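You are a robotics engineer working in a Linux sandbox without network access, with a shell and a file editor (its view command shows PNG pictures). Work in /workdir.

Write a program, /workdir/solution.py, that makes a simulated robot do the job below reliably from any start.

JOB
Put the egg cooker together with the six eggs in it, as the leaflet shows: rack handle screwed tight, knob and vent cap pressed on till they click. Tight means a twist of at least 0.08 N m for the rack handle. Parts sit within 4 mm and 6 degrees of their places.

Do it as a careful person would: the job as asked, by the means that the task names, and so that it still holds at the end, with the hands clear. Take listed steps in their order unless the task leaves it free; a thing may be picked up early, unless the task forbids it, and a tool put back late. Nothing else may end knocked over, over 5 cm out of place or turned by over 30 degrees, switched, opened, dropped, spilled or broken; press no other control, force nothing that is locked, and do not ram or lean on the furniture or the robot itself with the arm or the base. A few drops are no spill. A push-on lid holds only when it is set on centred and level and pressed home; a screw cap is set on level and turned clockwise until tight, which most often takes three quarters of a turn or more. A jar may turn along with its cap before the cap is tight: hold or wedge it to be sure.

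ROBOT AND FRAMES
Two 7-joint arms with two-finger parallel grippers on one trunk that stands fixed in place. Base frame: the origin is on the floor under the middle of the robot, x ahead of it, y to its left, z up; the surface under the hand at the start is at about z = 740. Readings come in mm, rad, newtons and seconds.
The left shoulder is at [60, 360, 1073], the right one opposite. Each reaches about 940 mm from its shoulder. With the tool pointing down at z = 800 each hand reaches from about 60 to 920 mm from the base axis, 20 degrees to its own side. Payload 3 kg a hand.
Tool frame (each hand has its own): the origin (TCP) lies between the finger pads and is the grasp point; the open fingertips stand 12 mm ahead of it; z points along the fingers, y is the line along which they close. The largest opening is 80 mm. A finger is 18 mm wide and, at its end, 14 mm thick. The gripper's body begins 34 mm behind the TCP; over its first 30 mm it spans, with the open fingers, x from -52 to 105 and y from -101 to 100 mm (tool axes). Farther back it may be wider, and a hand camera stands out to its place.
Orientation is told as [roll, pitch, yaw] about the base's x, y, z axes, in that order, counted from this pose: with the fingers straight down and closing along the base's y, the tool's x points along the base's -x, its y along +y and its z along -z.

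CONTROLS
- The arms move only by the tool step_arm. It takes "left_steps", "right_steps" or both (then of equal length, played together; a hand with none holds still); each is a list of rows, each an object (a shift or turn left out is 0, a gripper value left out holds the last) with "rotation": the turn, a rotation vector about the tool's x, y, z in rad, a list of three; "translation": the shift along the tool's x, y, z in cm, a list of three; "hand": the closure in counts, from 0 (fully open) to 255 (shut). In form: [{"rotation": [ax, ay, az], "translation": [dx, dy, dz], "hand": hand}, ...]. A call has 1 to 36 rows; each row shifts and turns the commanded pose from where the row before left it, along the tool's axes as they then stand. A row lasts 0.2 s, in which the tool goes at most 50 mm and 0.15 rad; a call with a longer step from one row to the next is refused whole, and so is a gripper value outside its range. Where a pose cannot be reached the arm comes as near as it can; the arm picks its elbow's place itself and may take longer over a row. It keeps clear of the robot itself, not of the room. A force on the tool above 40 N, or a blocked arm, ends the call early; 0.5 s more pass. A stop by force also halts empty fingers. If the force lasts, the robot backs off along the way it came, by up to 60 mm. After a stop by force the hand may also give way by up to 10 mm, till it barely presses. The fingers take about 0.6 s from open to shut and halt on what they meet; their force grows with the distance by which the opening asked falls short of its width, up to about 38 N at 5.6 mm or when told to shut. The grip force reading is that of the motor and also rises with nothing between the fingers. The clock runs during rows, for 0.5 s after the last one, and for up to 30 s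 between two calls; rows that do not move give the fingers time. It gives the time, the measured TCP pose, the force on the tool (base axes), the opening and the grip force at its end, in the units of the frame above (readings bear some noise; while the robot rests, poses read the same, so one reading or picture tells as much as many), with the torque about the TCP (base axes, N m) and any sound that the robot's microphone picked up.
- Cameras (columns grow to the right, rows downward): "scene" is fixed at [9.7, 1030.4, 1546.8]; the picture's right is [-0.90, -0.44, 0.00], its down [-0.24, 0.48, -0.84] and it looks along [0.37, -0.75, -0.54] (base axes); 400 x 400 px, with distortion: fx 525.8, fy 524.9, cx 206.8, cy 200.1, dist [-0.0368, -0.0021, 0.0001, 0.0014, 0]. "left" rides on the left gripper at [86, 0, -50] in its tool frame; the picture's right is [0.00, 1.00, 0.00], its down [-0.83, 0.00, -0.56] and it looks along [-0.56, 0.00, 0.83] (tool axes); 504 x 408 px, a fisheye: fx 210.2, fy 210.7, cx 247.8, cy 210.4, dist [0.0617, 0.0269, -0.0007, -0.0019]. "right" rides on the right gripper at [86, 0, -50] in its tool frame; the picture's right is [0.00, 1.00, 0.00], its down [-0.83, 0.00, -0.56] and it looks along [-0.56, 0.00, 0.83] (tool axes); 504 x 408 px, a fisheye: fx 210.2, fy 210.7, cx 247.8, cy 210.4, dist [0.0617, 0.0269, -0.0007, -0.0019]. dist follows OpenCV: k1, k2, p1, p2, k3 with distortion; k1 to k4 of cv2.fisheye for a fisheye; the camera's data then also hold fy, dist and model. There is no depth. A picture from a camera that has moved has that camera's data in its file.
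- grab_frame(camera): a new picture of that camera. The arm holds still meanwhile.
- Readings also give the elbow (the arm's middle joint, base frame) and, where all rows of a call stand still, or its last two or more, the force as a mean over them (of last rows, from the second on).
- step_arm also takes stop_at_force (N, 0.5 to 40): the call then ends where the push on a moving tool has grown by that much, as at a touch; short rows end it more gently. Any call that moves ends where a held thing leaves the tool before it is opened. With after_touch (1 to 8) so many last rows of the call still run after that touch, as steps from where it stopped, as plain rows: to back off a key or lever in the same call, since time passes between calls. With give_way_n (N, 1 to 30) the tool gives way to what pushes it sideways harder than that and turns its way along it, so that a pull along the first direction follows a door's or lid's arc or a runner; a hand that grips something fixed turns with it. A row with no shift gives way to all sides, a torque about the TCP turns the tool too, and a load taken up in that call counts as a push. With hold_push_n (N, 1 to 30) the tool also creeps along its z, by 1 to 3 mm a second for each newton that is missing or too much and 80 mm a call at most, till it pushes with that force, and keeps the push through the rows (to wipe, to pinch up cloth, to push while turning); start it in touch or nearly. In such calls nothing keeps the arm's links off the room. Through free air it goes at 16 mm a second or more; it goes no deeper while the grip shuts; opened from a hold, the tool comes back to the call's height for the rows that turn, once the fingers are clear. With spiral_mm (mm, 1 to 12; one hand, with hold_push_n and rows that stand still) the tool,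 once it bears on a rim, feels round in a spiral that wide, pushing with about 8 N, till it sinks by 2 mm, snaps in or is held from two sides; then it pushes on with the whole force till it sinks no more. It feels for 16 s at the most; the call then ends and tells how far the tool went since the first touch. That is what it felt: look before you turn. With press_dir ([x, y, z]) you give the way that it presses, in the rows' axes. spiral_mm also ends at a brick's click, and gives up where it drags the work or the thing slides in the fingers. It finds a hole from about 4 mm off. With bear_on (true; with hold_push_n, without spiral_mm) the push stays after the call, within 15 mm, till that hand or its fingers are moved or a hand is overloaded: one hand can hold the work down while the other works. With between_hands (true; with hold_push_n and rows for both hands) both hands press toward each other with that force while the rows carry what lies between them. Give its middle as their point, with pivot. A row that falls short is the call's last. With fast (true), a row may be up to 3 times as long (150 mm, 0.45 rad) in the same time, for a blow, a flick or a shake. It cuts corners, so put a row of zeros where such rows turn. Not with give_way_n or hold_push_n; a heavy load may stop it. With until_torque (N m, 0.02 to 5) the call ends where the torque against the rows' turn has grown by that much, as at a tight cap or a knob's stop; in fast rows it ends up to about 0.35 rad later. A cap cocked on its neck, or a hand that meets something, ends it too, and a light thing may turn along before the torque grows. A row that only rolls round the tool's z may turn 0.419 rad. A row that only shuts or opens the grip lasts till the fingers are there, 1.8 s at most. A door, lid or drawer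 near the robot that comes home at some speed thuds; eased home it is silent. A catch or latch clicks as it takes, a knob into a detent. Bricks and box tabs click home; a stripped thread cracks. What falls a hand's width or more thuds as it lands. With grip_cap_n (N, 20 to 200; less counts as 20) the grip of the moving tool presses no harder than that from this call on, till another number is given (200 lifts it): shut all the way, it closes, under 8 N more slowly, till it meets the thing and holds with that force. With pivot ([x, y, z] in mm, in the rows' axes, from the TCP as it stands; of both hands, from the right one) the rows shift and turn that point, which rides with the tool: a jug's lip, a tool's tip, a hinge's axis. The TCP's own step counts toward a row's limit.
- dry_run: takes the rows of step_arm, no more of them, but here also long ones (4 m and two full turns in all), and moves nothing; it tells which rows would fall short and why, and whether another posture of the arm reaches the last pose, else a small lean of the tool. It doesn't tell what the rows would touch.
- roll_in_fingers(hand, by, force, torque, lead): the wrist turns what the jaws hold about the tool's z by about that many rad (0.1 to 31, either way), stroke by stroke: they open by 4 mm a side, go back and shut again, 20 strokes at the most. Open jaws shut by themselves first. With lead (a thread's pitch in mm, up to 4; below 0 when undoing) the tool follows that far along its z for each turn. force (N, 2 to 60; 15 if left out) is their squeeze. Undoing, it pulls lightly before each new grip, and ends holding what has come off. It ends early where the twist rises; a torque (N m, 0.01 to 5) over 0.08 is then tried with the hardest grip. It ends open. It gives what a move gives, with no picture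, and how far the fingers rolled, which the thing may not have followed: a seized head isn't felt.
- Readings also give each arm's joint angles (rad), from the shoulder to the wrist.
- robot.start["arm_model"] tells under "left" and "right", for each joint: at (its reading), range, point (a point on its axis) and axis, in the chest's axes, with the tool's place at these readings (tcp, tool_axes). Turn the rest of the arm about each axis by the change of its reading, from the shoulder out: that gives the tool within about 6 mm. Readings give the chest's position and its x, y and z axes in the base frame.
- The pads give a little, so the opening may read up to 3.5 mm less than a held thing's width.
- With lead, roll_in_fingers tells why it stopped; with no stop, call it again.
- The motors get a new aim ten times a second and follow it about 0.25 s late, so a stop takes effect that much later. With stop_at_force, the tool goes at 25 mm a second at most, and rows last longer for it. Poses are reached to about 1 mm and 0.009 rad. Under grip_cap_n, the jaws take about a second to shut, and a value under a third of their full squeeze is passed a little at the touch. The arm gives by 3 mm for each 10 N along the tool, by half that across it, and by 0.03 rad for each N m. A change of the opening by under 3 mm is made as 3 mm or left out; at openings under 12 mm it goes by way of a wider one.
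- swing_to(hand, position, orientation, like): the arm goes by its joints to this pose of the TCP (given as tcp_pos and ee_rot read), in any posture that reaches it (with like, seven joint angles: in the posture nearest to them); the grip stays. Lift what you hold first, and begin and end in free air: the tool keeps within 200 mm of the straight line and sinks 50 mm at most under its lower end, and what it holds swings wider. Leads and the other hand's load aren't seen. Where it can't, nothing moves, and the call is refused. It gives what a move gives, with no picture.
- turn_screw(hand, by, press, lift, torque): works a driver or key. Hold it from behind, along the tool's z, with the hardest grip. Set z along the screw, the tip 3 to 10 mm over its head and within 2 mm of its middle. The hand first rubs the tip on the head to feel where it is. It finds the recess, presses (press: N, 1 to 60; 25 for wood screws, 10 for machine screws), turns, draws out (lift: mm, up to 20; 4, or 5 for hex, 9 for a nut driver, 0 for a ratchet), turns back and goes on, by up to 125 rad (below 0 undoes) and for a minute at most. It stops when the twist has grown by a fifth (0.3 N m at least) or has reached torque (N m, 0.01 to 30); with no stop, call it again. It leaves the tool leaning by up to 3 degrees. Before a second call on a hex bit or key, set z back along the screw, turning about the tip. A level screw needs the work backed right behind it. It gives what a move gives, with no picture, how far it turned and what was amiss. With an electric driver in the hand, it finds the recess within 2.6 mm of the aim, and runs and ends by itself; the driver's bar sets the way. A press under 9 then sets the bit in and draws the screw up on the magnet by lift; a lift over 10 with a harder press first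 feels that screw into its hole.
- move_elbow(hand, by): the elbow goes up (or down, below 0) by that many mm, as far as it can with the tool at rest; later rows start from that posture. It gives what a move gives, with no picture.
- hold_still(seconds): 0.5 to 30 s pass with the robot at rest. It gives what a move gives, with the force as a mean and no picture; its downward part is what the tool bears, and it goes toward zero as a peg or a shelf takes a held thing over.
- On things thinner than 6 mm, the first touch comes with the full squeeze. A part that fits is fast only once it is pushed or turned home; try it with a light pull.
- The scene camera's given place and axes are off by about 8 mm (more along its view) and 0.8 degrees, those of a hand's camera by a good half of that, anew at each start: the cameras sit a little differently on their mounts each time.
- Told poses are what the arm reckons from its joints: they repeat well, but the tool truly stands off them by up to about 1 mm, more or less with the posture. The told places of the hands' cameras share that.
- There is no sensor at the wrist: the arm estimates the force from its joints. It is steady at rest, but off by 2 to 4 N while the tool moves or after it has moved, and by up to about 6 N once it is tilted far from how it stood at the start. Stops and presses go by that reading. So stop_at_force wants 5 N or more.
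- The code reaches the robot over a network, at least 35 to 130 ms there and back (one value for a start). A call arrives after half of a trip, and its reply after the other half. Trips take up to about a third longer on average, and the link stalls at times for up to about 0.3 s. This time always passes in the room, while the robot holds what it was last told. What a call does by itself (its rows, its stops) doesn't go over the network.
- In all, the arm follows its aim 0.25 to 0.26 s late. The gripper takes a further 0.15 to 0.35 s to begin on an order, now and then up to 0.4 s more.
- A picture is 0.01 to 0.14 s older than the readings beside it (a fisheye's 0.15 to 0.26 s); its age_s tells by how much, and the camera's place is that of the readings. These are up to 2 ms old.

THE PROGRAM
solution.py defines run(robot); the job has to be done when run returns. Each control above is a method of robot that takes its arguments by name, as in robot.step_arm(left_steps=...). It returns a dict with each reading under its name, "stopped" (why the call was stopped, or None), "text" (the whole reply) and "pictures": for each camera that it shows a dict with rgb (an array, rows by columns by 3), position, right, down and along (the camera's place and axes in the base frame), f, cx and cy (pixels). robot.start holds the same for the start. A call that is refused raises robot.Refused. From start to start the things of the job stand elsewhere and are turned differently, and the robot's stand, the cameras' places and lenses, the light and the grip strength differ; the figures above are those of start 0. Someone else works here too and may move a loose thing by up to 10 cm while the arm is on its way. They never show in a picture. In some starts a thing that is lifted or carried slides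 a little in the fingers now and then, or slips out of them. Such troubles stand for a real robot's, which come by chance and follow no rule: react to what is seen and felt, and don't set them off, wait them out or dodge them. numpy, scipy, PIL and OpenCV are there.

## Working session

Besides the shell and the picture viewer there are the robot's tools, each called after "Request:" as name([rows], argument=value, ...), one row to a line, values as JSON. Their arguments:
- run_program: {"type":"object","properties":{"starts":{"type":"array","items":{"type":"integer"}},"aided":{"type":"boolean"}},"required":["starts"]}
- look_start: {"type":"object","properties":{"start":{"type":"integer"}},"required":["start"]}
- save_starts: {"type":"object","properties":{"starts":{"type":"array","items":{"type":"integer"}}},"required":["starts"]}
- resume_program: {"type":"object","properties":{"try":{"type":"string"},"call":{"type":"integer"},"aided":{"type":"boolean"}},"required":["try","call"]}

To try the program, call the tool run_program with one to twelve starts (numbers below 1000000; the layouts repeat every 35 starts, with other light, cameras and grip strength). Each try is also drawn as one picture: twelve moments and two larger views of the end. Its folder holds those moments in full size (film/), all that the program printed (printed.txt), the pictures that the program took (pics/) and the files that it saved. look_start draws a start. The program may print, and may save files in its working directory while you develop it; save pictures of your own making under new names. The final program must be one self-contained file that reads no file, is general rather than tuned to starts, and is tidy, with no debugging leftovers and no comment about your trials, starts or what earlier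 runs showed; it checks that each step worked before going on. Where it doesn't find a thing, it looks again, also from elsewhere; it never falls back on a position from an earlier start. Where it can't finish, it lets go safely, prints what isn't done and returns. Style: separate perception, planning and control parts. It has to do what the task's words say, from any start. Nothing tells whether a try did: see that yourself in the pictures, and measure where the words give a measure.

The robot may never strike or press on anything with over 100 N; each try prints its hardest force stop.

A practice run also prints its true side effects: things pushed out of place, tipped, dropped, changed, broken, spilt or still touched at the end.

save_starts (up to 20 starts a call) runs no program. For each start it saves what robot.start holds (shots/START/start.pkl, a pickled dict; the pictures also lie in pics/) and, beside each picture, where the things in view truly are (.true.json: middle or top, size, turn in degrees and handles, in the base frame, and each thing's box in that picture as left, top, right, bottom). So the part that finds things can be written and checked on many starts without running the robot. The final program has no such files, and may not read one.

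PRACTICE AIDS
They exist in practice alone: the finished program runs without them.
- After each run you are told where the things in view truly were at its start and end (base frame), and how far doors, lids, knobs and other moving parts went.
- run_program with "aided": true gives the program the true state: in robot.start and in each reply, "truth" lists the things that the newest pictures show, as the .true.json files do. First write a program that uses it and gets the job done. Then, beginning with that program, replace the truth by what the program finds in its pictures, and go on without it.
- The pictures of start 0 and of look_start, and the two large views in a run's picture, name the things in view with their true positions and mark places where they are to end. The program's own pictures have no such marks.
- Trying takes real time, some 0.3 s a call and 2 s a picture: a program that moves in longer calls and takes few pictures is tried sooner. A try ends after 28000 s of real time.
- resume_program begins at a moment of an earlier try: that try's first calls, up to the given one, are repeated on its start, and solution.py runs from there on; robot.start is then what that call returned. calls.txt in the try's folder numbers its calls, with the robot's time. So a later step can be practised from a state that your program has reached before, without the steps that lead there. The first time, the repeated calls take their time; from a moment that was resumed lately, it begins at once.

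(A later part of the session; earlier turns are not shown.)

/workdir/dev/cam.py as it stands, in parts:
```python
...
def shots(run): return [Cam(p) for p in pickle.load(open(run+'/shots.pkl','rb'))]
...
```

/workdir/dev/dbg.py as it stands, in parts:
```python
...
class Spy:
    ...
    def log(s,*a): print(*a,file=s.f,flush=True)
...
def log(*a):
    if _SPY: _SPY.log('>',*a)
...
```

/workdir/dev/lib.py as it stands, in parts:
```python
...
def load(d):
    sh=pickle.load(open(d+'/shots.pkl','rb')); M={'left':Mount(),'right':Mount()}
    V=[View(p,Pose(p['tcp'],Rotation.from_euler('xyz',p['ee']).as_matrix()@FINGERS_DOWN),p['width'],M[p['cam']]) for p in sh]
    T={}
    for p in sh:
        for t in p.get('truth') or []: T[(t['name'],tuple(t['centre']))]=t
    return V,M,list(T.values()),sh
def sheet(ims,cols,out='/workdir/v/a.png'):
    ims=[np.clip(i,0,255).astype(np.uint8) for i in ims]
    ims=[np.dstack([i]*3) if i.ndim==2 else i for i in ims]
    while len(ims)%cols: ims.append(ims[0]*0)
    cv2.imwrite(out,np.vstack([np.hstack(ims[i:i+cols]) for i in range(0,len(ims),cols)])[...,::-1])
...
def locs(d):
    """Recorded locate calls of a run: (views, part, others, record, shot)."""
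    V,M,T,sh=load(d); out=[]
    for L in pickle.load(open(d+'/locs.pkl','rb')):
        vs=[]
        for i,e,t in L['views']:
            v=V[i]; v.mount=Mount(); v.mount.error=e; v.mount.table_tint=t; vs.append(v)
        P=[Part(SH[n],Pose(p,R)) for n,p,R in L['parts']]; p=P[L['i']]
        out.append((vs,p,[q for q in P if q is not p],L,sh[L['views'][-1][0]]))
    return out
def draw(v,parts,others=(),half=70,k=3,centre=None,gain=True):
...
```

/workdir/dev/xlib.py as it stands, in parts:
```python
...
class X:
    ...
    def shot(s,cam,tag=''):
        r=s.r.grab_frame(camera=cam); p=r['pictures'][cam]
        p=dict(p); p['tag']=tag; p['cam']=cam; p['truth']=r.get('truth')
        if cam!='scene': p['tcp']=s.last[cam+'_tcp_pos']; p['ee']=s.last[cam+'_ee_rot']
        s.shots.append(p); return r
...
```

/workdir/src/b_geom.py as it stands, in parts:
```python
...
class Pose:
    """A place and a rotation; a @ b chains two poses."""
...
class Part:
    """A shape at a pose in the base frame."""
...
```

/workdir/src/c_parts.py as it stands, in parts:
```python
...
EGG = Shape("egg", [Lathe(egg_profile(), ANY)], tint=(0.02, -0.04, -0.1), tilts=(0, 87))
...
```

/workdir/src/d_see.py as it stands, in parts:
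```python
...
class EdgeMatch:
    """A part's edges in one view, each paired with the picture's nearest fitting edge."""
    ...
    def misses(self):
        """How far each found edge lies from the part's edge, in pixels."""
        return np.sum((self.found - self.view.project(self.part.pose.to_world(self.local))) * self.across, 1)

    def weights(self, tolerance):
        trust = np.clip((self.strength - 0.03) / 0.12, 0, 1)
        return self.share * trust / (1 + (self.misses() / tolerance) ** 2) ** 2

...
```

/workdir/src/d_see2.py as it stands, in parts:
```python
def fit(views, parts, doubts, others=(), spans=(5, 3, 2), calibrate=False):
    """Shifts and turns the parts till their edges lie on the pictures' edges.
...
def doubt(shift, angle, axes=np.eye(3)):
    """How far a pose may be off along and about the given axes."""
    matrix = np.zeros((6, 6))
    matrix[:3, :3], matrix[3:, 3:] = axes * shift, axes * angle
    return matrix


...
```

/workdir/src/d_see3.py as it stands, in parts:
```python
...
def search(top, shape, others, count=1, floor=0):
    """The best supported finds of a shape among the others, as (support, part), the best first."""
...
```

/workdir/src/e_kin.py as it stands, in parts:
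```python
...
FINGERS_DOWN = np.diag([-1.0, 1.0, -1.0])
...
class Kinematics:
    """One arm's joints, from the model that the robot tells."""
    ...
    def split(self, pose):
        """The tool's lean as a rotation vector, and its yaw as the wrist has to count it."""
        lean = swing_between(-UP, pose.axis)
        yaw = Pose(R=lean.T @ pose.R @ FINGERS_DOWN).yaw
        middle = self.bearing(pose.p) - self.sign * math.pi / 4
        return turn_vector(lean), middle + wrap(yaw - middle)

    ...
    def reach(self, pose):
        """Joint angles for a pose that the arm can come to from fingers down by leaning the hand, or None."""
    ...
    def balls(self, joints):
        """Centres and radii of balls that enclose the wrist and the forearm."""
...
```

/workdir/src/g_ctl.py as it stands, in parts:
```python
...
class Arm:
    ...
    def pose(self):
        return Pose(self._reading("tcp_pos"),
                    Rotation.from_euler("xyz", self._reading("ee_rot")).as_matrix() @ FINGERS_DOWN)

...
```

View /workdir/runs/013_start19/film.png

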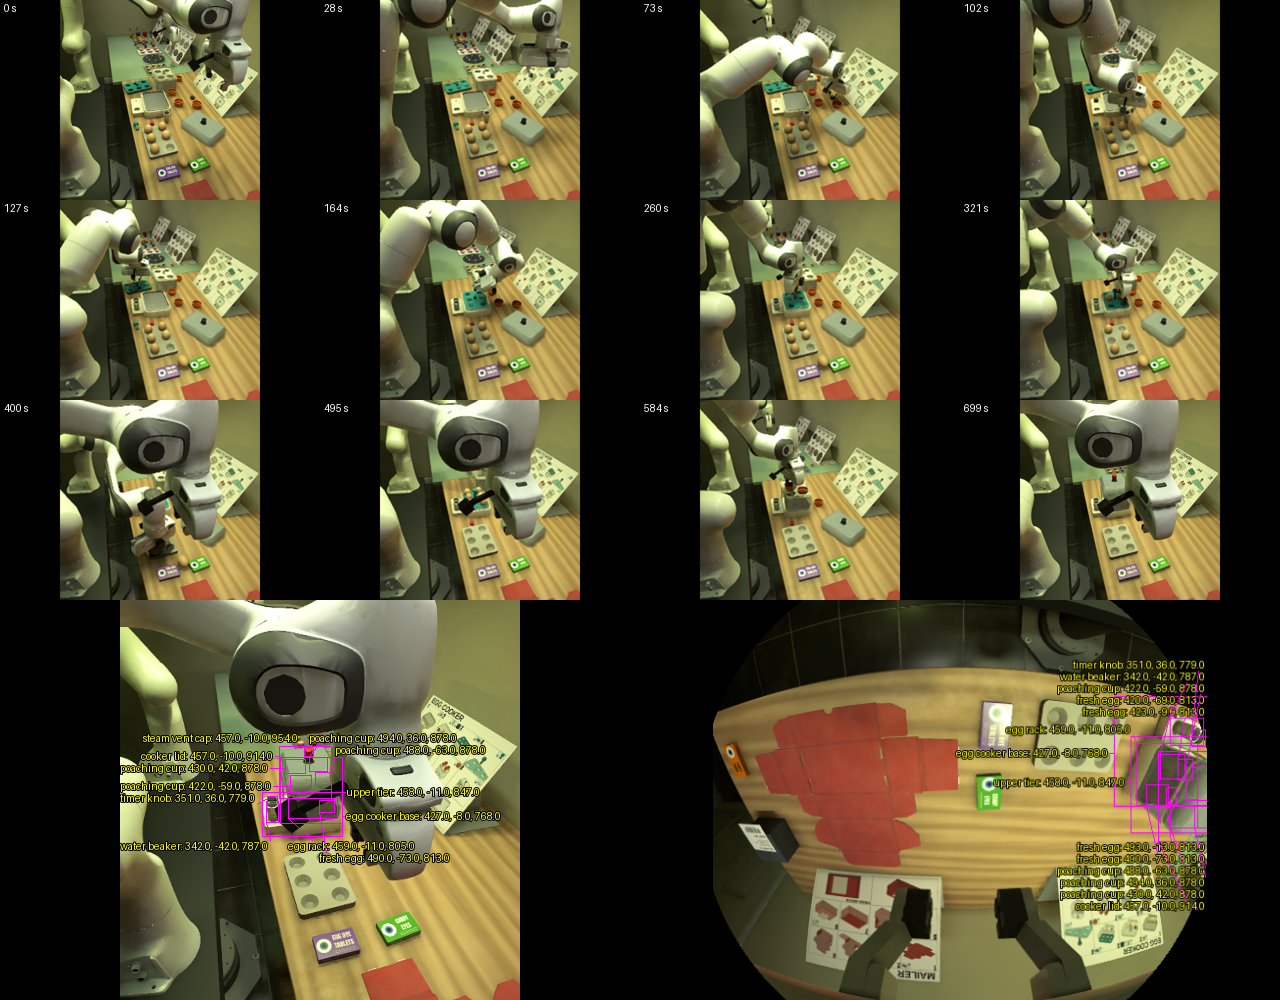

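```bash
cd /workdir; cat > dev/seat.py <<'EOF'
import pickle,glob,re,sys,numpy as np
# last known truth (tilt, z) of every thing from the hand pictures
for d in sorted(glob.glob(sys.argv[1])):
    S=pickle.load(open(d+'/shots.pkl','rb')); last={}
    for i,s in enumerate(S):
        for t in s.get('truth') or []:
            if t['centre'][2]>795 or 'knob' in t['name'] or 'beaker' in t['name']:
                c=np.array(t['centre']); k=next((k for k in last if k[0]==t['name'] and np.linalg.norm(np.array(last[k]['centre'])[:2]-c[:2])<12),(t['name'],i,len(last)))
                last[k]=dict(t,i=i)
    base=[t for s in S for t in s.get('truth') or [] if 'rack' in t['name'] and 'handle' not in t['name']][-1]['centre']
    o={}
    for t in last.values():
        if np.linalg.norm(np.array(t['centre'])[:2]-base[:2])<135 and t['centre'][2]<960 and not ('fresh' in t['name'] and t['centre'][2]>820): o.setdefault(t['name'].split()[-1],[]).append('%s'%t['tilt']+('@%.0f'%t['centre'][2] if 'handle' in t['name'] else ''))
    print(d[5:],' '.join(k+':'+','.join(v) for k,v in o.items()))
EOF
python3 dev/seat.py 'runs/013_*'; python3 - <<'EOF'
import pickle
S=pickle.load(open('/workdir/runs/013_start19/shots.pkl','rb'))
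print(S[-1]['truth'][0]); 
for i,s in enumerate(S):
    e=[(t['centre'],t['tilt']) for t in s['truth'] if 'fresh' in t['name'] and t['tilt']>20]
    if e: print(i,e)
EOF
grep -n -A32 "plan rack handle" runs/013_start6/log.txt | cut -c1-200 | head -48
```

```text
013_start0 beaker:0 rack:0 handle:0@843 egg:1,2,1,4,3,1 tier:0 cup:0,0,0,0 lid:0
013_start1 beaker:0 rack:0 handle:0@843 egg:2,1,3,2,1,2 tier:0 cup:0,0,0,0 lid:0
013_start11 beaker:0,0 rack:0 handle:0@843 egg:0,3,2,2,2,1 tier:0 cup:0,0,0,0 lid:0
013_start19 beaker:0 rack:0 handle:0@843 egg:3,3,4,5,1,3 tier:0 cup:0,0,0,0 lid:0
013_start6 beaker:0 rack:0 handle:0@843 egg:2,0,2,4,2,1 tier:0 cup:0,0,0,0 lid:0
{'name': 'egg cooker base', 'centre': [427.0, -8.0, 768.0], 'size': [208.0, 219.0, 56.0], 'yaw': -94.0, 'tilt': 0, 'foot_top_z': [740.0, 796.0]}
0 [([465.0, -431.0, 761.0], 87)]
1 [([465.0, -431.0, 761.0], 87)]
2 [([465.0, -431.0, 761.0], 87)]
3 [([465.0, -431.0, 761.0], 87)]
4 [([465.0, -431.0, 761.0], 87)]
5 [([465.0, -431.0, 761.0], 87)]
6 [([465.0, -431.0, 761.0], 87)]
7 [([465.0, -431.0, 761.0], 87)]
8 [([465.0, -431.0, 761.0], 87)]
9 [([465.0, -431.0, 761.0], 87)]
10 [([465.0, -431.0, 761.0], 87)]
11 [([465.0, -431.0, 761.0], 87)]
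12 [([465.0, -431.0, 761.0], 87)]
13 [([465.0, -431.0, 761.0], 87)]
14 [([465.0, -431.0, 761.0], 87)]
15 [([465.0, -431.0, 761.0], 87)]
16 [([465.0, -431.0, 761.0], 87)]
17 [([465.0, -431.0, 761.0], 87)]
18 [([465.0, -431.0, 761.0], 87)]
19 [([465.0, -431.0, 761.0], 87)]
20 [([465.0, -431.0, 761.0], 87)]
21 [([465.0, -431.0, 761.0], 87)]
22 [([465.0, -431.0, 761.0], 87)]
23 [([465.0, -431.0, 761.0], 87)]
24 [([465.0, -431.0, 761.0], 87)]
25 [([465.0, -431.0, 761.0], 87)]
26 [([465.0, -431.0, 761.0], 87)]
27 [([465.0, -431.0, 761.0], 87)]
28 [([465.0, -431.0, 761.0], 87)]
29 [([465.0, -431.0, 761.0], 87)]
30 [([465.0, -431.0, 761.0], 87)]
31 [([465.0, -431.0, 761.0], 87)]
32 [([465.0, -431.0, 761.0], 87)]
33 [([465.0, -431.0, 761.0], 87)]
34 [([465.0, -431.0, 761.0], 87)]
35 [([465.0, -431.0, 761.0], 87)]
36 [([465.0, -431.0, 761.0], 87)]
37 [([465.0, -431.0, 761.0], 87)]
38 [([465.0, -431.0, 761.0], 87)]
39 [([465.0, -431.0, 761.0], 87)]
40 [([465.0, -431.0, 761.0], 87)]
41 [([465.0, -431.0, 761.0], 87)]
42 [([353.0, 211.0, 785.0], 84)]
43 [([352.0, 210.0, 760.0], 83)]
44 [([352.0, 210.0, 760.0], 83)]
131:> plan rack handle seat right 9.3 [(6.0, array([ 463., -261.,  763.]), 12, 92), (9.0, array([617.,  22., 858.]), 90, 112)]
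132-#93 step l 19  t192.4 [400.6, 520.1, 1079.9] [0.2, 0.1, -0.1] F [0.9, -1.1, -0.6] w 21.4 g 0.0  
133-#94 step r 16  t196.2 [463.2, -261.1, 793.5] [0.2, 11.6, 92.1] F [0.8, 0.0, 0.7] w 38.6 g 0.1  
134-#95 move r 0 {'by': 100} t197.4 [463.4, -261.5, 793.2] [0.2, 11.6, 92.1] F [0.1, -0.5, -0.3] w 38.6 g 0.0  [('right hand out of reach, approached as far as the arm can', 'row 1')]
135-#96 shot 22 right 
136->   locate rack handle 0.85 [-1.1  0.1 -0. ] [ 0. -0.  0.]
137-#97 step r 2  t198.4 [461.1, -260.8, 789.7] [0.2, 11.6, 92.1] F [-0.2, 0.1, -0.3] w 38.6 g 0.0  
138-#98 step r 2  t199.3 [462.1, -261.4, 788.8] [-0.1, 11.2, 92.1] F [0.3, 0.3, -0.4] w 38.6 g 0.1  
139-#99 step r 7 {'stop_at_force': 8} t201.3 [461.5, -260.6, 763.4] [-0.1, 11.7, 92.4] F [1.0, -0.9, 0.0] w 38.6 g 0.1  
140-#100 step r 1 {'grip_cap_n': 200} t202.4 [461.5, -260.6, 763.3] [-0.1, 11.7, 92.4] F [1.0, -0.8, -0.1] w 26.2 g 37.8  
141-#101 step r 4  t203.8 [461.9, -260.5, 778.1] [-0.1, 11.7, 92.4] F [0.6, -1.2, -1.9] w 26.2 g 38.1  
142-#102 step r 23  t209.0 [618.0, 21.8, 894.7] [72.8, 90.0, -176.1] F [-0.7, -1.1, 0.1] w 26.2 g 38.3  
143-#103 shot 23 right 
144->   locate rack handle 0.76 [-0.4 -0.3 -0.5] [-0.5  0.1 -0. ]
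145->   locate rack 0.67 [-1.2  0.6 -0.2] [0.  0.  0.3]
146-#104 step r 4  t210.4 [617.2, 22.6, 874.4] [48.1, 90.0, 159.3] F [-1.8, -1.0, 0.7] w 26.2 g 38.0  
147-#105 step r 2  t211.4 [616.2, 23.2, 874.3] [60.3, 90.0, 171.4] F [-1.6, -0.7, 0.4] w 26.2 g 37.7  
148-#106 step r 16 {'stop_at_force': 5} t213.6 [616.3, 23.1, 867.5] [67.0, 90.0, 178.1] F [-1.0, -1.0, 0.3] w 26.2 g 37.8 stopped in row 8 (right hand): touch 
149-#107 step r 11 {'stop_at_force': 5} t215.5 [616.0, 23.6, 861.8] [72.3, 89.8, -176.5] F [-0.5, -0.6, 1.8] w 26.2 g 38.7 stopped in row 7 (right hand): touch 
150->   touch 4.1
151-#108 step r 6 {'hold_push_n': 8, 'press_dir': [-0.9999960902807759, -0.0026640572636214555, 0.0008498364894436727], 'spiral_mm': 3} t222.0 [618.3, 24.0, 861.6] [-95.1, 90.0, 16.6] F [-2.7, -2.0, 1
152->   pressed False [1.8 0.8 3.9]
153-#109 step r 1  t223.6 [618.3, 24.0, 861.5] [-83.9, 90.0, 27.9] F [-1.5, -1.0, -0.2] w 33.2 g 0.1  
154-#110 step r 5  t225.2 [618.1, 24.3, 881.1] [-95.4, 90.0, 16.3] F [-1.4, -0.7, -0.3] w 33.2 g 0.0  
155-#111 step r 3  t226.3 [618.4, 25.0, 906.3] [-46.9, 90.0, 64.8] F [-1.3, -1.1, -0.3] w 33.2 g 0.1  
156-#112 shot 24 right 
157->   locate rack handle 0.64 [-0.2  0.9  2. ] [ 1.3 -0.6 -0. ]
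158-> SEATED rack handle True [2.  1.3 5.9] 1.4 q3 -0.431
159-#113 step r 25  t232.0 [621.6, 16.4, 940.2] [-0.2, 5.7, -11.9] F [0.5, -1.0, -0.6] w 79.2 g 0.2  
160-#114 shot 25 right 
161-#115 step r 13  t235.3 [620.9, 18.0, 940.1] [0.1, 5.5, 79.8] F [1.2, -1.4, 0.1] w 79.2 g 0.0  
162-#116 shot 26 right 
163->   locate rack handle 0.69 [-0.2  0.7 -1.9] [-1.1  1.2 -0.1]
--
173:> plan rack handle seat right 20.4 [(18.0, array([621.,  18., 862.]), 0, 33), (18.0, array([619.,  16., 858.]), 0, 31)]
174-#121 step r 10  t245.6 [620.8, 17.6, 891.0] [0.2, 0.3, 33.1] F [0.4, -0.3, 0.0] w 37.7 g 0.1  
175-#122 shot 29 right 
176->   locate rack handle 0.82 [0.1 0.4 0. ] [ 0.  -0.   0.7]
177-#123 step r 2  t246.6 [620.9, 17.6, 887.0] [0.2, 0.2, 33.6] F [0.1, -0.7, 0.3] w 37.7 g 0.1  
178-#124 step r 7 {'stop_at_force': 8} t248.5 [621.2, 18.2, 861.4] [0.5, 0.5, 33.2] F [1.0, -1.2, 0.0] w 37.7 g 0.1  
179-#125 step r 1 {'grip_cap_n': 200} t249.7 [621.3, 17.9, 861.5] [0.5, 0.4, 33.2] F [1.0, -2.3, -0.1] w 26.7 g 38.2  
180-#126 step r 4  t251.0 [620.9, 18.2, 876.6] [0.5, 0.5, 33.2] F [2.1, -0.7, -2.2] w 26.5 g 38.0  
181-#127 step r 4  t252.4 [620.3, 16.4, 893.6] [0.1, 0.2, 31.7] F [0.9, 0.2, -1.7] w 26.5 g 37.9  
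182-#128 shot 30 right 
183->   locate rack handle 0.88 [-0.9 -0.   0.6] [-0.4 -0.4 -0. ]
184->   locate rack 0.06 [0.8 2.7 1. ] [ 0. -0. -1.]
185->   carrier not seen
186-#129 step r 3  t253.7 [620.4, 16.0, 873.7] [0.1, 0.2, 31.7] F [0.2, -0.6, -1.0] w 26.5 g 38.5  
```

```bash
cd /workdir; cat > dev/eggs.py <<'EOF'
import pickle,glob,re,sys,numpy as np
for d in sorted(glob.glob(sys.argv[1])):
    S=pickle.load(open(d+'/shots.pkl','rb')); L=open(d+'/log.txt').read().split('> plan ')
    for b in L:
        if not b.startswith('egg seat') or 'SEATED' not in b: continue
        b=b[:b.index('SEATED')+70]
        sh=[int(x) for x in re.findall(r'shot (\d+)',b)]; tl=[l for l in b.split('\n') if 'stop_at_force\': 5' in l][-1]; o=[]
        for i in sh[:3]:
            T=[t for t in S[i]['truth'] if 'fresh' in t['name']]; t=min(T,key=lambda t:np.linalg.norm(np.array(t['centre'])-S[i]['tcp'])); o.append(t['tilt'])
        pos=lambda l:np.array(eval(re.search(r' t[\d.]+ (\[.*?\])',l).group(1)))
        ls=b.split('\n'); k=ls.index(tl); pre=next(l for l in ls[k::-1] if 'step' in l and 'stop_at' not in l)
        print(d[-7:],o,'lean',re.findall(r'\]\), (\d+),',ls[0]),'inhand',re.findall(r'locate egg \S+ (\[.*\])',b)[1].replace('  ',' '),'rack',re.findall(r'locate rack \S+ (\[.*?\])',b)[-1],'drift',(pos(tl)-pos(pre))[:2].round(1),'touch',re.findall(r'> +touch (.*)',b)[-1],re.search(r'F \[.*?\]',tl).group(0))
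EOF
python3 dev/eggs.py 'runs/013_*' | tr -s ' '
```

```text
_start0 [0, 0, 0] lean ['10', '10'] inhand [0.5 1.2 0.2] [-0.2 0.6 -0.1] rack [-0.3 0.5 -0. ] drift [0.7 0.2] touch -0.6 F [-1.1, 0.0, -0.3]
_start0 [0, 1, 2] lean ['10', '10'] inhand [ 0.5 -1.5 1.3] [-0.7 -2.2 -0. ] rack [-1.5 -1.3 0.9] drift [ 0.1 -0.4] touch -1.7 F [-1.5, -1.7, -1.9]
_start0 [0, 1, 1] lean ['0', '0'] inhand [-1.2 -3.3 -1.1] [0.5 0.2 0. ] rack [ 0.8 -1. -2.2] drift [ 0.7 -1.2] touch -0.1 F [0.1, -0.4, 0.2]
_start0 [0, 1, 3] lean ['0', '0'] inhand [ 0.1 -1.6 0.1] [ 3. 0.9 -0. ] rack [-0. 0.3 -0.1] drift [ 1. -0.2] touch -0.1 F [-0.9, -2.1, 1.0]
_start0 [0, 1, 3] lean ['0', '0'] inhand [-0.8 0.8 -0.1] [-3. -1.5 0.1] rack [0. 2. 0.9] drift [-0.6 0.3] touch -0.5 F [-0.6, 0.7, -0.3]
_start0 [0, 0, 1] lean ['10', '10'] inhand [-0. 0.6 0.3] [-1.4 0.2 -0.2] rack [-0. -0.5 0.6] drift [0.3 0.4] touch -0.2 F [-1.8, 0.6, 0.6]
_start1 [0, 1, 1] lean ['10', '10'] inhand [-0.3 -0.2 -1.3] [-0.1 1.1 0. ] rack [0.6 1. 0. ] drift [ 1.6 -0.4] touch -0.6 F [-0.2, 0.1, 0.3]
_start1 [0, 0, 1] lean ['10', '10'] inhand [ 1.4 -1.1 -0.1] [ 0.2 -0.2 -0.1] rack [ 0.1 -1.2 0.1] drift [-0.4 -0.3] touch -0.6 F [-1.3, -1.2, -0.8]
_start1 [0, 1, 3] lean ['0', '0'] inhand [1.5 0.1 1.2] [ 3.3 -0.6 -0. ] rack [0.5 0.1 0.3] drift [ 0.8 -0.4] touch -0.5 F [-0.8, -1.3, 0.4]
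_start1 [0, 0, 3] lean ['0', '0'] inhand [ 1.2 -0.4 1.4] [ 3.2 -0. -0. ] rack [-0.2 0.4 -0.7] drift [ 0.5 -0.7] touch -0.2 F [0.0, -1.1, 0.1]
_start1 [0, 1, 1] lean ['10', '10'] inhand [ 0.9 -0.4 1. ] [ 0.5 0.2 -0. ] rack [0.7 1.3 0.6] drift [ 0.8 -0.2] touch 2.0 F [-0.2, -1.8, -0.1]
_start1 [0, 1, 2] lean ['0', '0'] inhand [1.3 0. 0.9] [ 1.6 -0.1 0. ] rack [ 0.1 0.4 -0.1] drift [ 0. -1.6] touch -0.2 F [-2.2, -3.0, -0.2]
start11 [0, 1, 0] lean ['10', '10'] inhand [ 0.2 -0. -0.8] [-0.1 0.4 -0. ] rack [-0.7 1.1 -0.2] drift [0.4 0.1] touch -0.7 F [-0.4, 1.3, -1.2]
start11 [0, 1, 3] lean ['20', '20'] inhand [0.5 0.1 1. ] [-0.4 -0.1 0.2] rack [-1. -0.8 0.2] drift [ 1.1 -0.4] touch 1.2 F [1.1, 0.5, 0.1]
start11 [0, 1, 2] lean ['0', '0'] inhand [ 1.2 -2.1 -0.5] [ 2. -0.5 -0. ] rack [ 0. -0. -0.9] drift [0.2 0.5] touch 1.0 F [-1.2, -0.6, -0.4]
start11 [0, 2, 2] lean ['0', '0'] inhand [1.3 0.1 0.3] [1.2 1. 0. ] rack [0.4 0.3 0.1] drift [ 0.1 -1.4] touch -0.0 F [-0.8, 0.0, 0.3]
start11 [0, 2, 2] lean ['0', '0'] inhand [ 1.4 -0.2 0.6] [1.3 1. 0.1] rack [-0.4 0.9 1.1] drift [ 0.7 -2. ] touch -0.8 F [-0.2, 0.5, -1.4]
start11 [0, 0, 1] lean ['0', '0'] inhand [-0.6 1.1 0.5] [-1. 0.2 0. ] rack [-1.6 0.6 0.6] drift [-0.1 1.2] touch -0.7 F [1.0, 0.5, 0.2]
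start19 [0, 0, 3] lean ['10', '10'] inhand [ 0.4 -0.7 0.3] [ 0.8 2.3 -0.1] rack [-0.9 -0.4 -0.1] drift [-0.7 -0.1] touch 0.1 F [0.3, -1.2, -0.1]
start19 [0, 1, 3] lean ['10', '10'] inhand [1. 0.6 1. ] [-0.1 2.7 -0.1] rack [0.9 0.4 0.1] drift [1. 0.8] touch -0.7 F [0.1, -0.3, 2.3]
start19 [0, 1, 4] lean ['0', '0'] inhand [-0.1 0.2 1.4] [-4. 0.1 0.3] rack [-0.7 0.4 0.1] drift [0. 1.5] touch 0.2 F [-0.6, -0.3, 2.1]
start19 [0, 0, 4] lean ['0', '0'] inhand [-0.1 -0.5 1.5] [-4.2 -0.2 0.1] rack [-0. -0.2 -0.4] drift [-0.3 0.6] touch -0.0 F [-1.9, 0.7, 1.7]
start19 [0, 1, 1] lean ['0', '0'] inhand [-0.2 -2.4 -0.2] [-0.4 0.2 -0. ] rack [-1.1 -2. -1.2] drift [ 0.8 -0.9] touch -0.1 F [1.3, -1.4, 1.4]
start19 [83, 3, 3] lean ['17', '70'] inhand [ 1.7 -0.4 0. ] [-0. 0.4 -0.1] rack [2.2 1.8 0.1] drift [-0.1 -0.5] touch -1.5 F [-1.6, -2.0, 1.7]
_start6 [0, 1, 2] lean ['10', '10'] inhand [0.6 1.3 0.5] [-0.4 1.4 -0.1] rack [0. 0.7 0.9] drift [0.9 0.6] touch -0.6 F [1.5, 0.3, -0.4]
_start6 [0, 0, 1] lean ['10', '10'] inhand [-0.3 -1.5 -0.1] [ 0.3 -0.6 -0.1] rack [-1.1 -2.3 -1.1] drift [-0.1 -0.7] touch -1.0 F [0.2, -0.5, 1.7]
_start6 [0, 1, 2] lean ['0', '0'] inhand [-0.6 2.1 -0.2] [-1.9 -0.3 0. ] rack [0.5 1.2 0.8] drift [0. 1.8] touch -0.4 F [0.5, -0.9, -0.7]
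_start6 [0, 1, 3] lean ['0', '0'] inhand [ 2.2 -0.7 -0.8] [2.3 1.5 0. ] rack [ 1.7 0.8 -0.7] drift [ 0.8 -0.5] touch -0.1 F [1.3, -0.4, -0.7]
_start6 [0, 0, 1] lean ['0', '0'] inhand [-1.2 0.4 0.7] [-0.9 -1.2 0.1] rack [-1.3 -0.8 0.7] drift [-0.5 0.7] touch 0.6 F [0.4, 0.2, 0.1]
_start6 [0, 1, 1] lean ['10', '10'] inhand [0.5 1.1 1.1] [0.5 0.7 0. ] rack [0.2 1.3 0.1] drift [ 1.3 -1.2] touch 1.1 F [2.5, -2.8, 0.1]
```

```bash
cd /workdir; cat > dev/t10.py <<'EOF'
exec(open('/workdir/dev/lib.py').read())
C=[]
for d in sorted(glob.glob('/workdir/runs/013_*')):
    for vs,p,o,L,sh in locs(d):
        if p.shape is EGG and sh['width']<43 and len(vs)==1: C.append((vs,p,o,L))
ims=[]
for vs,p,o,L in [C[i] for i in (3,8,9,20,21,0,1,19)]:
    q=Part(EGG,p.pose); fit(vs,[q],[doubt((2,2,2),0.0001)],o,(4,3,2)); ims.append(draw(vs[0],[q],o,half=75,k=2))
sheet(ims,4)
EOF
OMP_NUM_THREADS=1 python3 dev/t10.py
```

```text
(no output)
```

View /workdir/v/a.png

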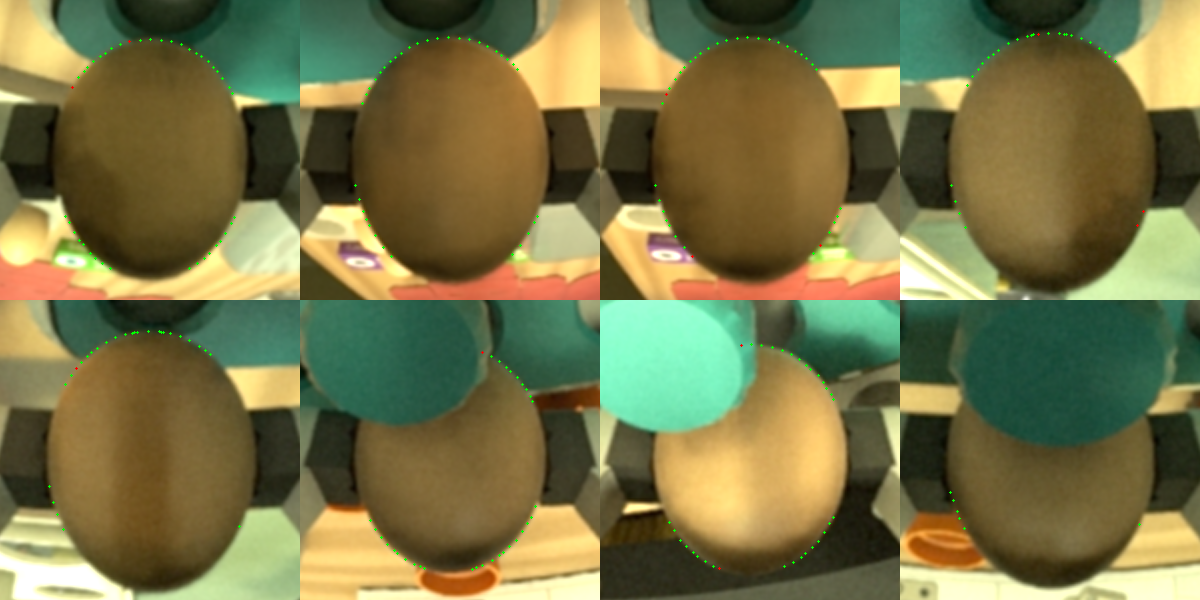

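```bash
cd /workdir; cat > dev/t11.py <<'EOF'
exec(open('/workdir/dev/lib.py').read())
ims=[]
for d in sorted(glob.glob('/workdir/runs/013_*'))[:4]:
    c=[(vs,p) for vs,p,o,L,sh in locs(d) if p.shape is EGG and sh['width']<43 and len(vs)==1][3]
    v=c[0][0]; im=v.image.copy(); e=cv2.Canny((v.clear*255).astype(np.uint8),10,20)>0; im[e]=(255,0,255); ims.append(cv2.resize(im[220:,90:420],None,fx=1.8,fy=1.8))
sheet(ims,2)
EOF
OMP_NUM_THREADS=1 python3 dev/t11.py
```

```text
(no output)
```

View /workdir/v/a.png

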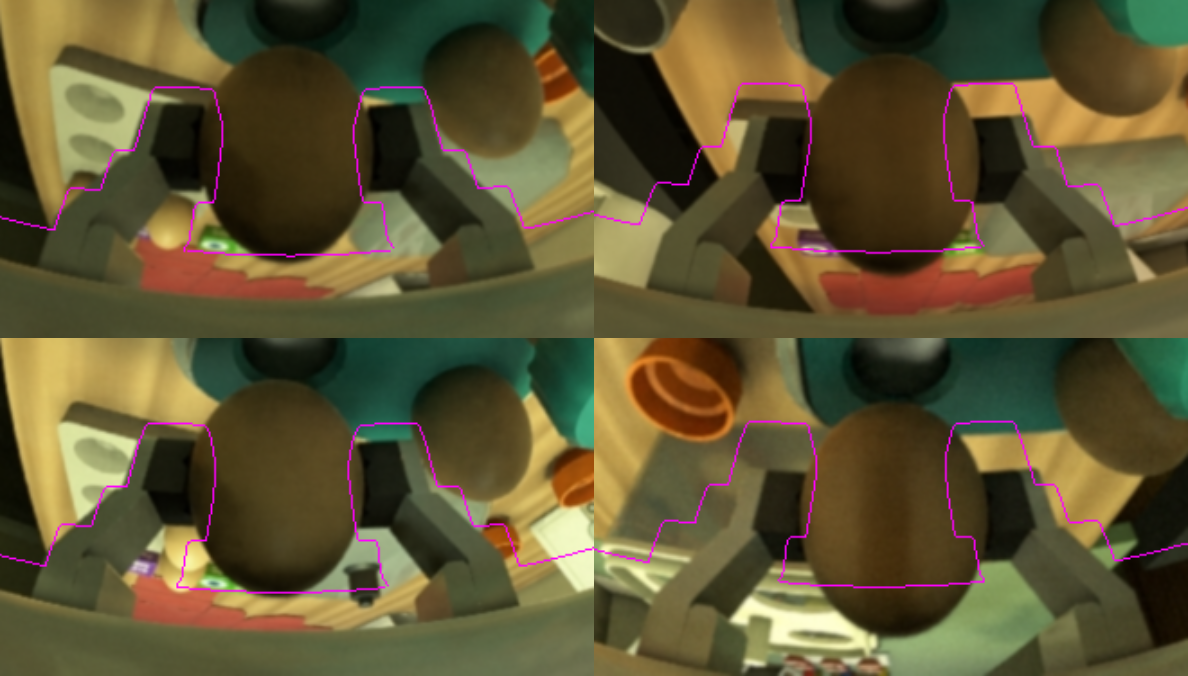

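```bash
cd /workdir; sed -i 's/v.mount.table_tint=t; vs.append(v)/v.mount.table_tint=t; v.clear=v._clear_pixels(); vs.append(v)/' dev/lib.py; OMP_NUM_THREADS=1 python3 dev/t11.py
cat > dev/t12.py <<'EOF'
exec(open('/workdir/dev/lib.py').read())
C=[]
for d in sorted(glob.glob('/workdir/runs/013_*')):
    for vs,p,o,L,sh in locs(d):
        if p.shape is EGG and len(vs)==1 and p.pose.tilt<.2 and (sh['width']<43 or p.pose.p[2]<750): C.append((vs,p,o,sh['width']<43))
# radial residual by height
Z=[];Rr=[];W=[];H=[]
for vs,p,o,held in C:
    q=Part(EGG,Pose(p.pose.p)); fit(vs,[q],[doubt((3,3,3),0.0001)],o,(4,3,2))
    m=EdgeMatch(vs[0],q,o,3)
    Z+=list(m.local[:,2]); Rr+=list(m.misses()/np.linalg.norm(m.slope,axis=1)); W+=list(m.weights(3)); H+=[held]*m.count
Z,Rr,W,H=map(np.array,(Z,Rr,W,H))
for held in (1,0):
    print(held,[(z,round(float(np.average(Rr[k],weights=W[k])),2),int(k.sum())) for z in range(0,57,4) for k in [(Z>=z)&(Z<z+4)&(H==held)&(W>.2)] if k.sum()>5])
EOF
OMP_NUM_THREADS=1 python3 dev/t12.py
```

```text
1 [(0, 0.12, 30), (4, 0.07, 170), (8, -0.01, 173), (12, 0.01, 93), (16, -0.11, 103), (20, -0.03, 17), (28, 0.05, 7), (32, 0.06, 12), (36, 0.0, 17), (40, -0.06, 15), (44, -0.07, 137), (48, -0.04, 154), (52, 0.04, 332), (56, 0.03, 57)]
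0 [(4, -0.03, 21), (8, 0.25, 236), (12, 0.22, 108), (16, 0.03, 249), (20, -0.19, 242), (24, -0.17, 58), (28, -0.19, 169), (32, -0.16, 223), (36, -0.13, 144), (40, -0.06, 116), (44, 0.01, 201), (48, 0.07, 242), (52, 0.15, 155)]
```

View /workdir/v/a.png

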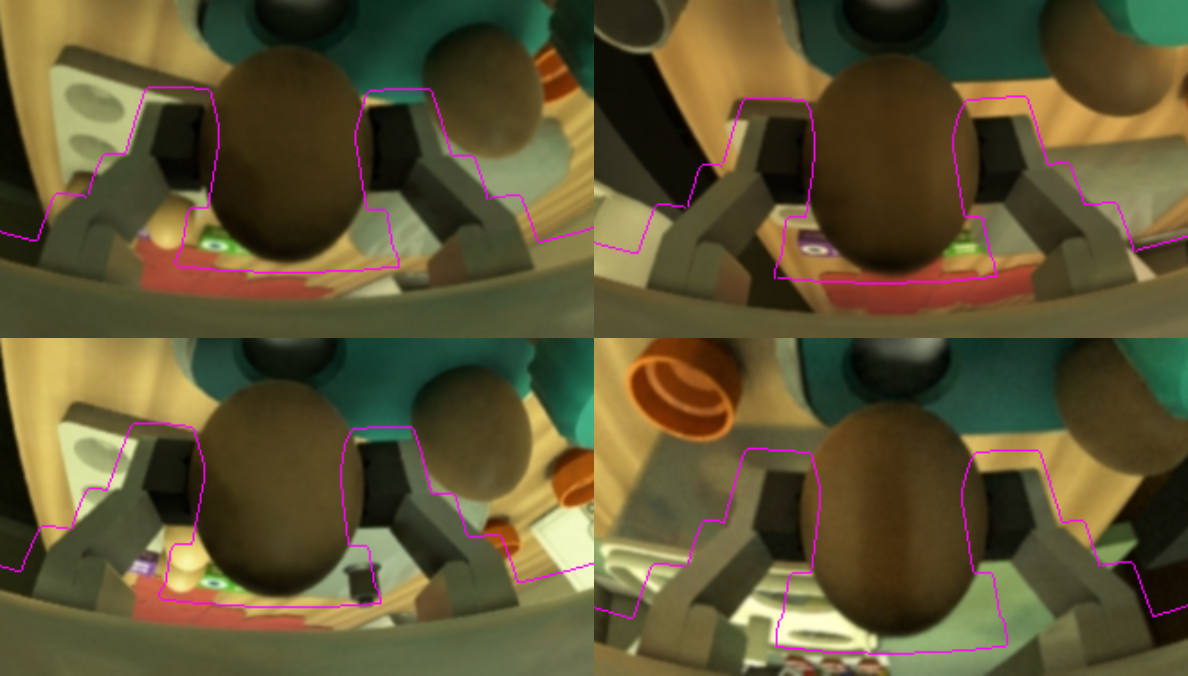

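```bash
cd /workdir; cat > dev/odd.py <<'EOF'
import glob,re,sys,numpy as np
# locate results that are weak or far from the expectation
for d in sorted(glob.glob(sys.argv[1])):
    w=None; shot=None
    for l in open(d+'/log.txt'):
        m=re.search(r' w ([\d.]+) g ([\d.]+)',l)
        if m: w,g=float(m.group(1)),float(m.group(2))
        m=re.search(r'shot (\d+)',l)
        if m: shot=m.group(1)
        m=re.match(r'> +locate (.*?) (None|[\d.]+) \[(.*?)\] \[(.*?)\]',l)
        if m:
            a,b=(np.array(m.group(k).split(),float) for k in (3,4))
            if m.group(2)=='None' or float(m.group(2))<float(sys.argv[2]) or np.linalg.norm(a)>3.5 or np.linalg.norm(b[:2])>4.5: print(d[9:],'s'+shot,'w%.0f'%w,'H' if g>8 else '',m.group(1),m.group(2),a,b)
EOF
python3 dev/odd.py 'runs/013_*' 0.45 | tr -s ' '
```

```text
start0 s20 w44 H rack handle 0.62 [-0. -0.5 1.4] [ 4.5 1.4 -1.7]
start0 s22 w38 rack handle 0.83 [-1.1 -5.4 -0.2] [-0. 0. 0.1]
start0 s34 w41 H egg 0.86 [-1.2 -3.3 -1.1] [0.5 0.2 0. ]
start0 s46 w16 H base None [0. 0. 0.] [0. 0. 0.]
start1 s40 w42 H rack 0.41 [ 0.1 0.4 -0.1] [-0. 0. 0.3]
start1 s58 w24 H upper tier None [0. 0. 0.] [0. 0. 0.]
start11 s17 w16 H base 0.0 [ 2.1 -1.3 0. ] [ 0. 0. -0.]
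start11 s23 w38 base 0.62 [ 3.5 -1.6 0. ] [0. 0. 0.]
start11 s40 w41 H rack 0.44 [-1.6 0.6 0.6] [ 0. -0. 0.]
start11 s51 w67 poaching cup 0.03 [ 8.9 -2.5 -0.1] [ 0. 0. -0.]
start11 s53 w80 base 0.12 [7.9 0.4 0. ] [ 0. 0. -0.3]
start11 s53 w80 poaching cup 0.0 [-2. -0.8 0. ] [0. 0. 0.]
start19 s29 w49 egg 0.0 [-0. -1.1 0. ] [ 0.5 -0.1 0. ]
start19 s65 w34 vent cap 0.21 [-1. 3. 0.1] [0. 0. 0.1]
start19 s68 w34 vent cap 0.22 [-0.5 4.4 0.2] [0. 0. 4.8]
start19 s69 w23 H vent cap 0.77 [0.3 1.1 0.7] [-6.1 0.5 -0.2]
start6 s15 w33 timer knob 0.84 [ 1.8 -0.4 3. ] [0.3 1.1 0. ]
start6 s30 w26 H rack 0.06 [0.8 2.7 1. ] [ 0. -0. -1.]
start6 s36 w48 egg 0.36 [-0. -0.1 -0.1] [ 1. -0.3 -0. ]
start6 s55 w16 H base None [0. 0. 0.] [0. 0. 0.]
start6 s64 w56 H upper tier 0.72 [ 0.4 -3.6 -0.7] [-0. -0. 0.6]
start6 s76 w24 H upper tier 0.28 [-0.4 -0.8 0. ] [0. 0. 0.2]
```

```bash
cd /workdir; cat > dev/see.py <<'EOF'
exec(open('/workdir/dev/lib.py').read())
# see.py half k cols run:shot[:nth] ...
half,k,cols=map(int,sys.argv[1:4]); ims=[]; cache={}
for a in sys.argv[4:]:
    r,s,*n=a.split(':'); d='/workdir/runs/'+r.replace('_','_start')
    if d not in cache: cache[d]=locs(d)
    vs,p,o,L,sh=[c for c in cache[d] if c[3]['views'][-1][0]==int(s)][int(n[0]) if n else 0]
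    im=draw(vs[-1],[p],o,half=half,k=k); cv2.putText(im,a,(3,14),0,.5,(255,255,0),1); ims.append(im)
sheet(ims,cols)
EOF
OMP_NUM_THREADS=1 python3 dev/see.py 150 1 4 013_11:17:1 013_6:30:1 013_6:76:1 013_19:29 013_6:36 013_19:65 013_19:68 013_19:69 013_0:20 013_0:22 013_6:15 013_11:53; grep -n -A26 "plan vent cap" runs/013_start19/log.txt | grep ">" | cut -c1-200
```

```text
453:> plan vent cap seat right 12.4 [(9.0, array([ 402., -161.,  757.]), 20, 80), (4.5, array([458., -14., 966.]), 19, 86)]
456->   locate vent cap 0.21 [-1.   3.   0.1] [0.  0.  0.1]
457-> TROUBLE the vent cap isn't where it was
462->   locate base 0.73 [0.4 1.6 0. ] [0.  0.  0.1]
463->   locate vent cap 0.86 [-0.1  1.   0. ] [ 0.  0. -0.]
464:> plan vent cap seat right 12.4 [(9.0, array([ 402., -160.,  757.]), 20, 80), (4.5, array([458., -13., 966.]), 19, 86)]
467->   locate vent cap 0.22 [-0.5  4.4  0.2] [0.  0.  4.8]
474->   locate vent cap 0.77 [0.3 1.1 0.7] [-6.1  0.5 -0.2]
475->   locate lid 0.57 [-1.8 -2.  -0.6] [-0.  0. -0.]
476->   replanned 4.5
479->   locate vent cap 0.71 [ 0.1 -0.  -0.2] [-0.4  0.  -0. ]
480->   locate lid 0.6 [ 0.3  0.2 -0.5] [-0.  0.  0.]
483->   touch 0.9
485->   pressed True [ 0.1  2.  -0.7]
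490->   locate vent cap 0.87 [-0.2 -0.4 -0.3] [1.2 0.2 0. ]
```

View /workdir/v/a.png

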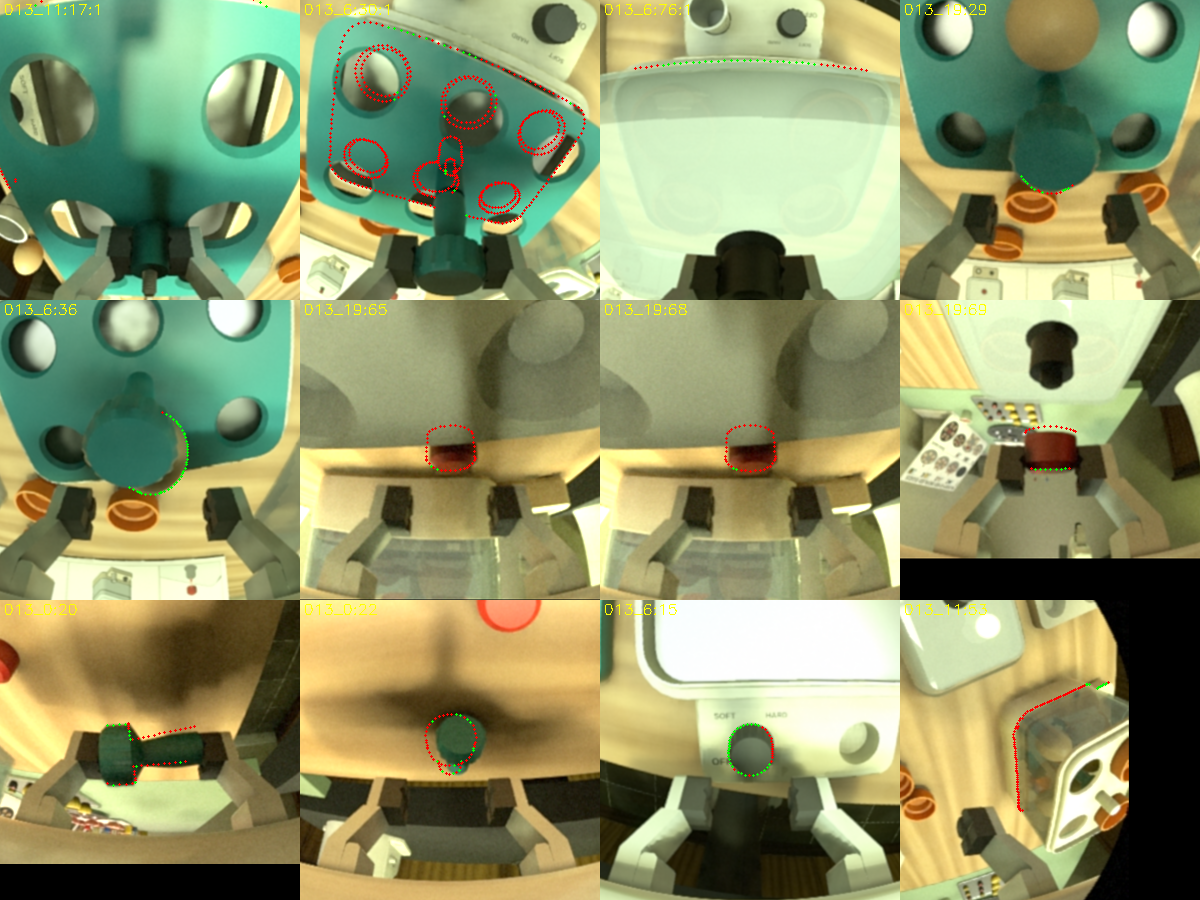

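```bash
cd /workdir; cat > dev/elb.py <<'EOF'
exec(open('/workdir/dev/lib.py').read())
for d in sorted(glob.glob(sys.argv[1])):
    s=int(d.split('start')[1]); st=pickle.load(open(f'/workdir/shots/{s%35}/start.pkl','rb')); K={c:Kinematics(c,st) for c in ('left','right')}; o=[]
    for i,p in enumerate(pickle.load(open(d+'/shots.pkl','rb'))):
        k=K[p['cam']]; q=np.array(p['joints']); c,r=k.balls(q); hand=Pose(p['tcp'],Rotation.from_euler('xyz',p['ee']).as_matrix()@FINGERS_DOWN)
        q0=k.reach(hand); dev=np.linalg.norm(c-k.balls(q0)[0],axis=1) if q0 is not None else np.zeros(10)
        o.append((round(float((c[5:,2]-r[5:]).min())),i,round(q[2],2),round(float(dev[3:6].max())),round(float(c[-1,2])),round(float(np.minimum(q-k.low,k.high-q).min()),2)))
    print(d[5:],'lowest',sorted(o)[:3],'q3',sorted(o,key=lambda a:-abs(a[2]))[:2],'lim',sorted(o,key=lambda a:a[5])[:2])
EOF
OMP_NUM_THREADS=1 python3 dev/elb.py 'runs/013_*' | sed 's/np.float64//g'; grep -c "move . 0" runs/013_*/log.txt; ls runs/013_start0 shots | head -50 | tr '\n' ' '
```

```text
013_start0 lowest [(937, 10, (0.23), 15, 1164, 0.69), (953, 20, (0.08), 13, 1299, 0.79), (956, 51, (0.16), 11, 1202, 0.82)] q3 [(1041, 15, (0.93), 9, 1386, 0.31), (1037, 14, (0.81), 12, 1384, 0.32)] lim [(1028, 42, (0.1), 1, 1390, 0.15), (989, 19, (0.26), 10, 1365, 0.26)]
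013_start1 lowest [(953, 10, (0.17), 15, 1246, 0.97), (953, 48, (0.35), 23, 1185, 0.75), (961, 60, (0.34), 22, 1215, 0.85)] q3 [(1034, 26, (1.2), 79, 1307, 0.71), (1020, 25, (1.15), 83, 1293, 0.75)] lim [(1019, 16, (0.04), 0, 1389, 0.12), (1022, 12, (0.45), 2, 1390, 0.13)]
013_start11 lowest [(903, 57, (0.22), 12, 1092, 0.46), (922, 51, (0.23), 11, 1102, 0.5), (924, 54, (0.36), 17, 1101, 0.48)] q3 [(955, 59, (0.66), 50, 1187, 0.72), (937, 58, (0.64), 50, 1175, 0.68)] lim [(903, 57, (0.22), 12, 1092, 0.46), (924, 54, (0.36), 17, 1101, 0.48)]
013_start19 lowest [(935, 10, (0.43), 26, 1152, 0.64), (954, 42, (-0.62), 54, 1234, 0.89), (958, 56, (-0.45), 33, 1212, 0.83)] q3 [(996, 41, (-2.74), 26, 1361, 0.12), (1014, 35, (-1.01), 16, 1386, 0.13)] lim [(996, 41, (-2.74), 26, 1361, 0.12), (1014, 35, (-1.01), 16, 1386, 0.13)]
013_start6 lowest [(880, 10, (0.41), 18, 1064, 0.36), (888, 23, (-0.43), 10, 1089, 0.44), (896, 13, (0.16), 12, 1119, 0.55)] q3 [(1091, 64, (0.66), 34, 1294, 1.12), (1094, 65, (0.66), 35, 1296, 1.12)] lim [(880, 10, (0.41), 18, 1064, 0.36), (1013, 52, (0.11), 7, 1278, 0.41)]
runs/013_start0/log.txt:4
runs/013_start1/log.txt:3
runs/013_start11/log.txt:0
runs/013_start19/log.txt:8
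runs/013_start6/log.txt:2
runs/013_start0: calls.txt film film.png locs.pkl log.txt pics printed.txt shots.pkl solution.py  shots: 0 1 10 11 12 13 14 15 16 17 18 19 2 20 21 22 23 3 4 5 6 7 8 9 
```

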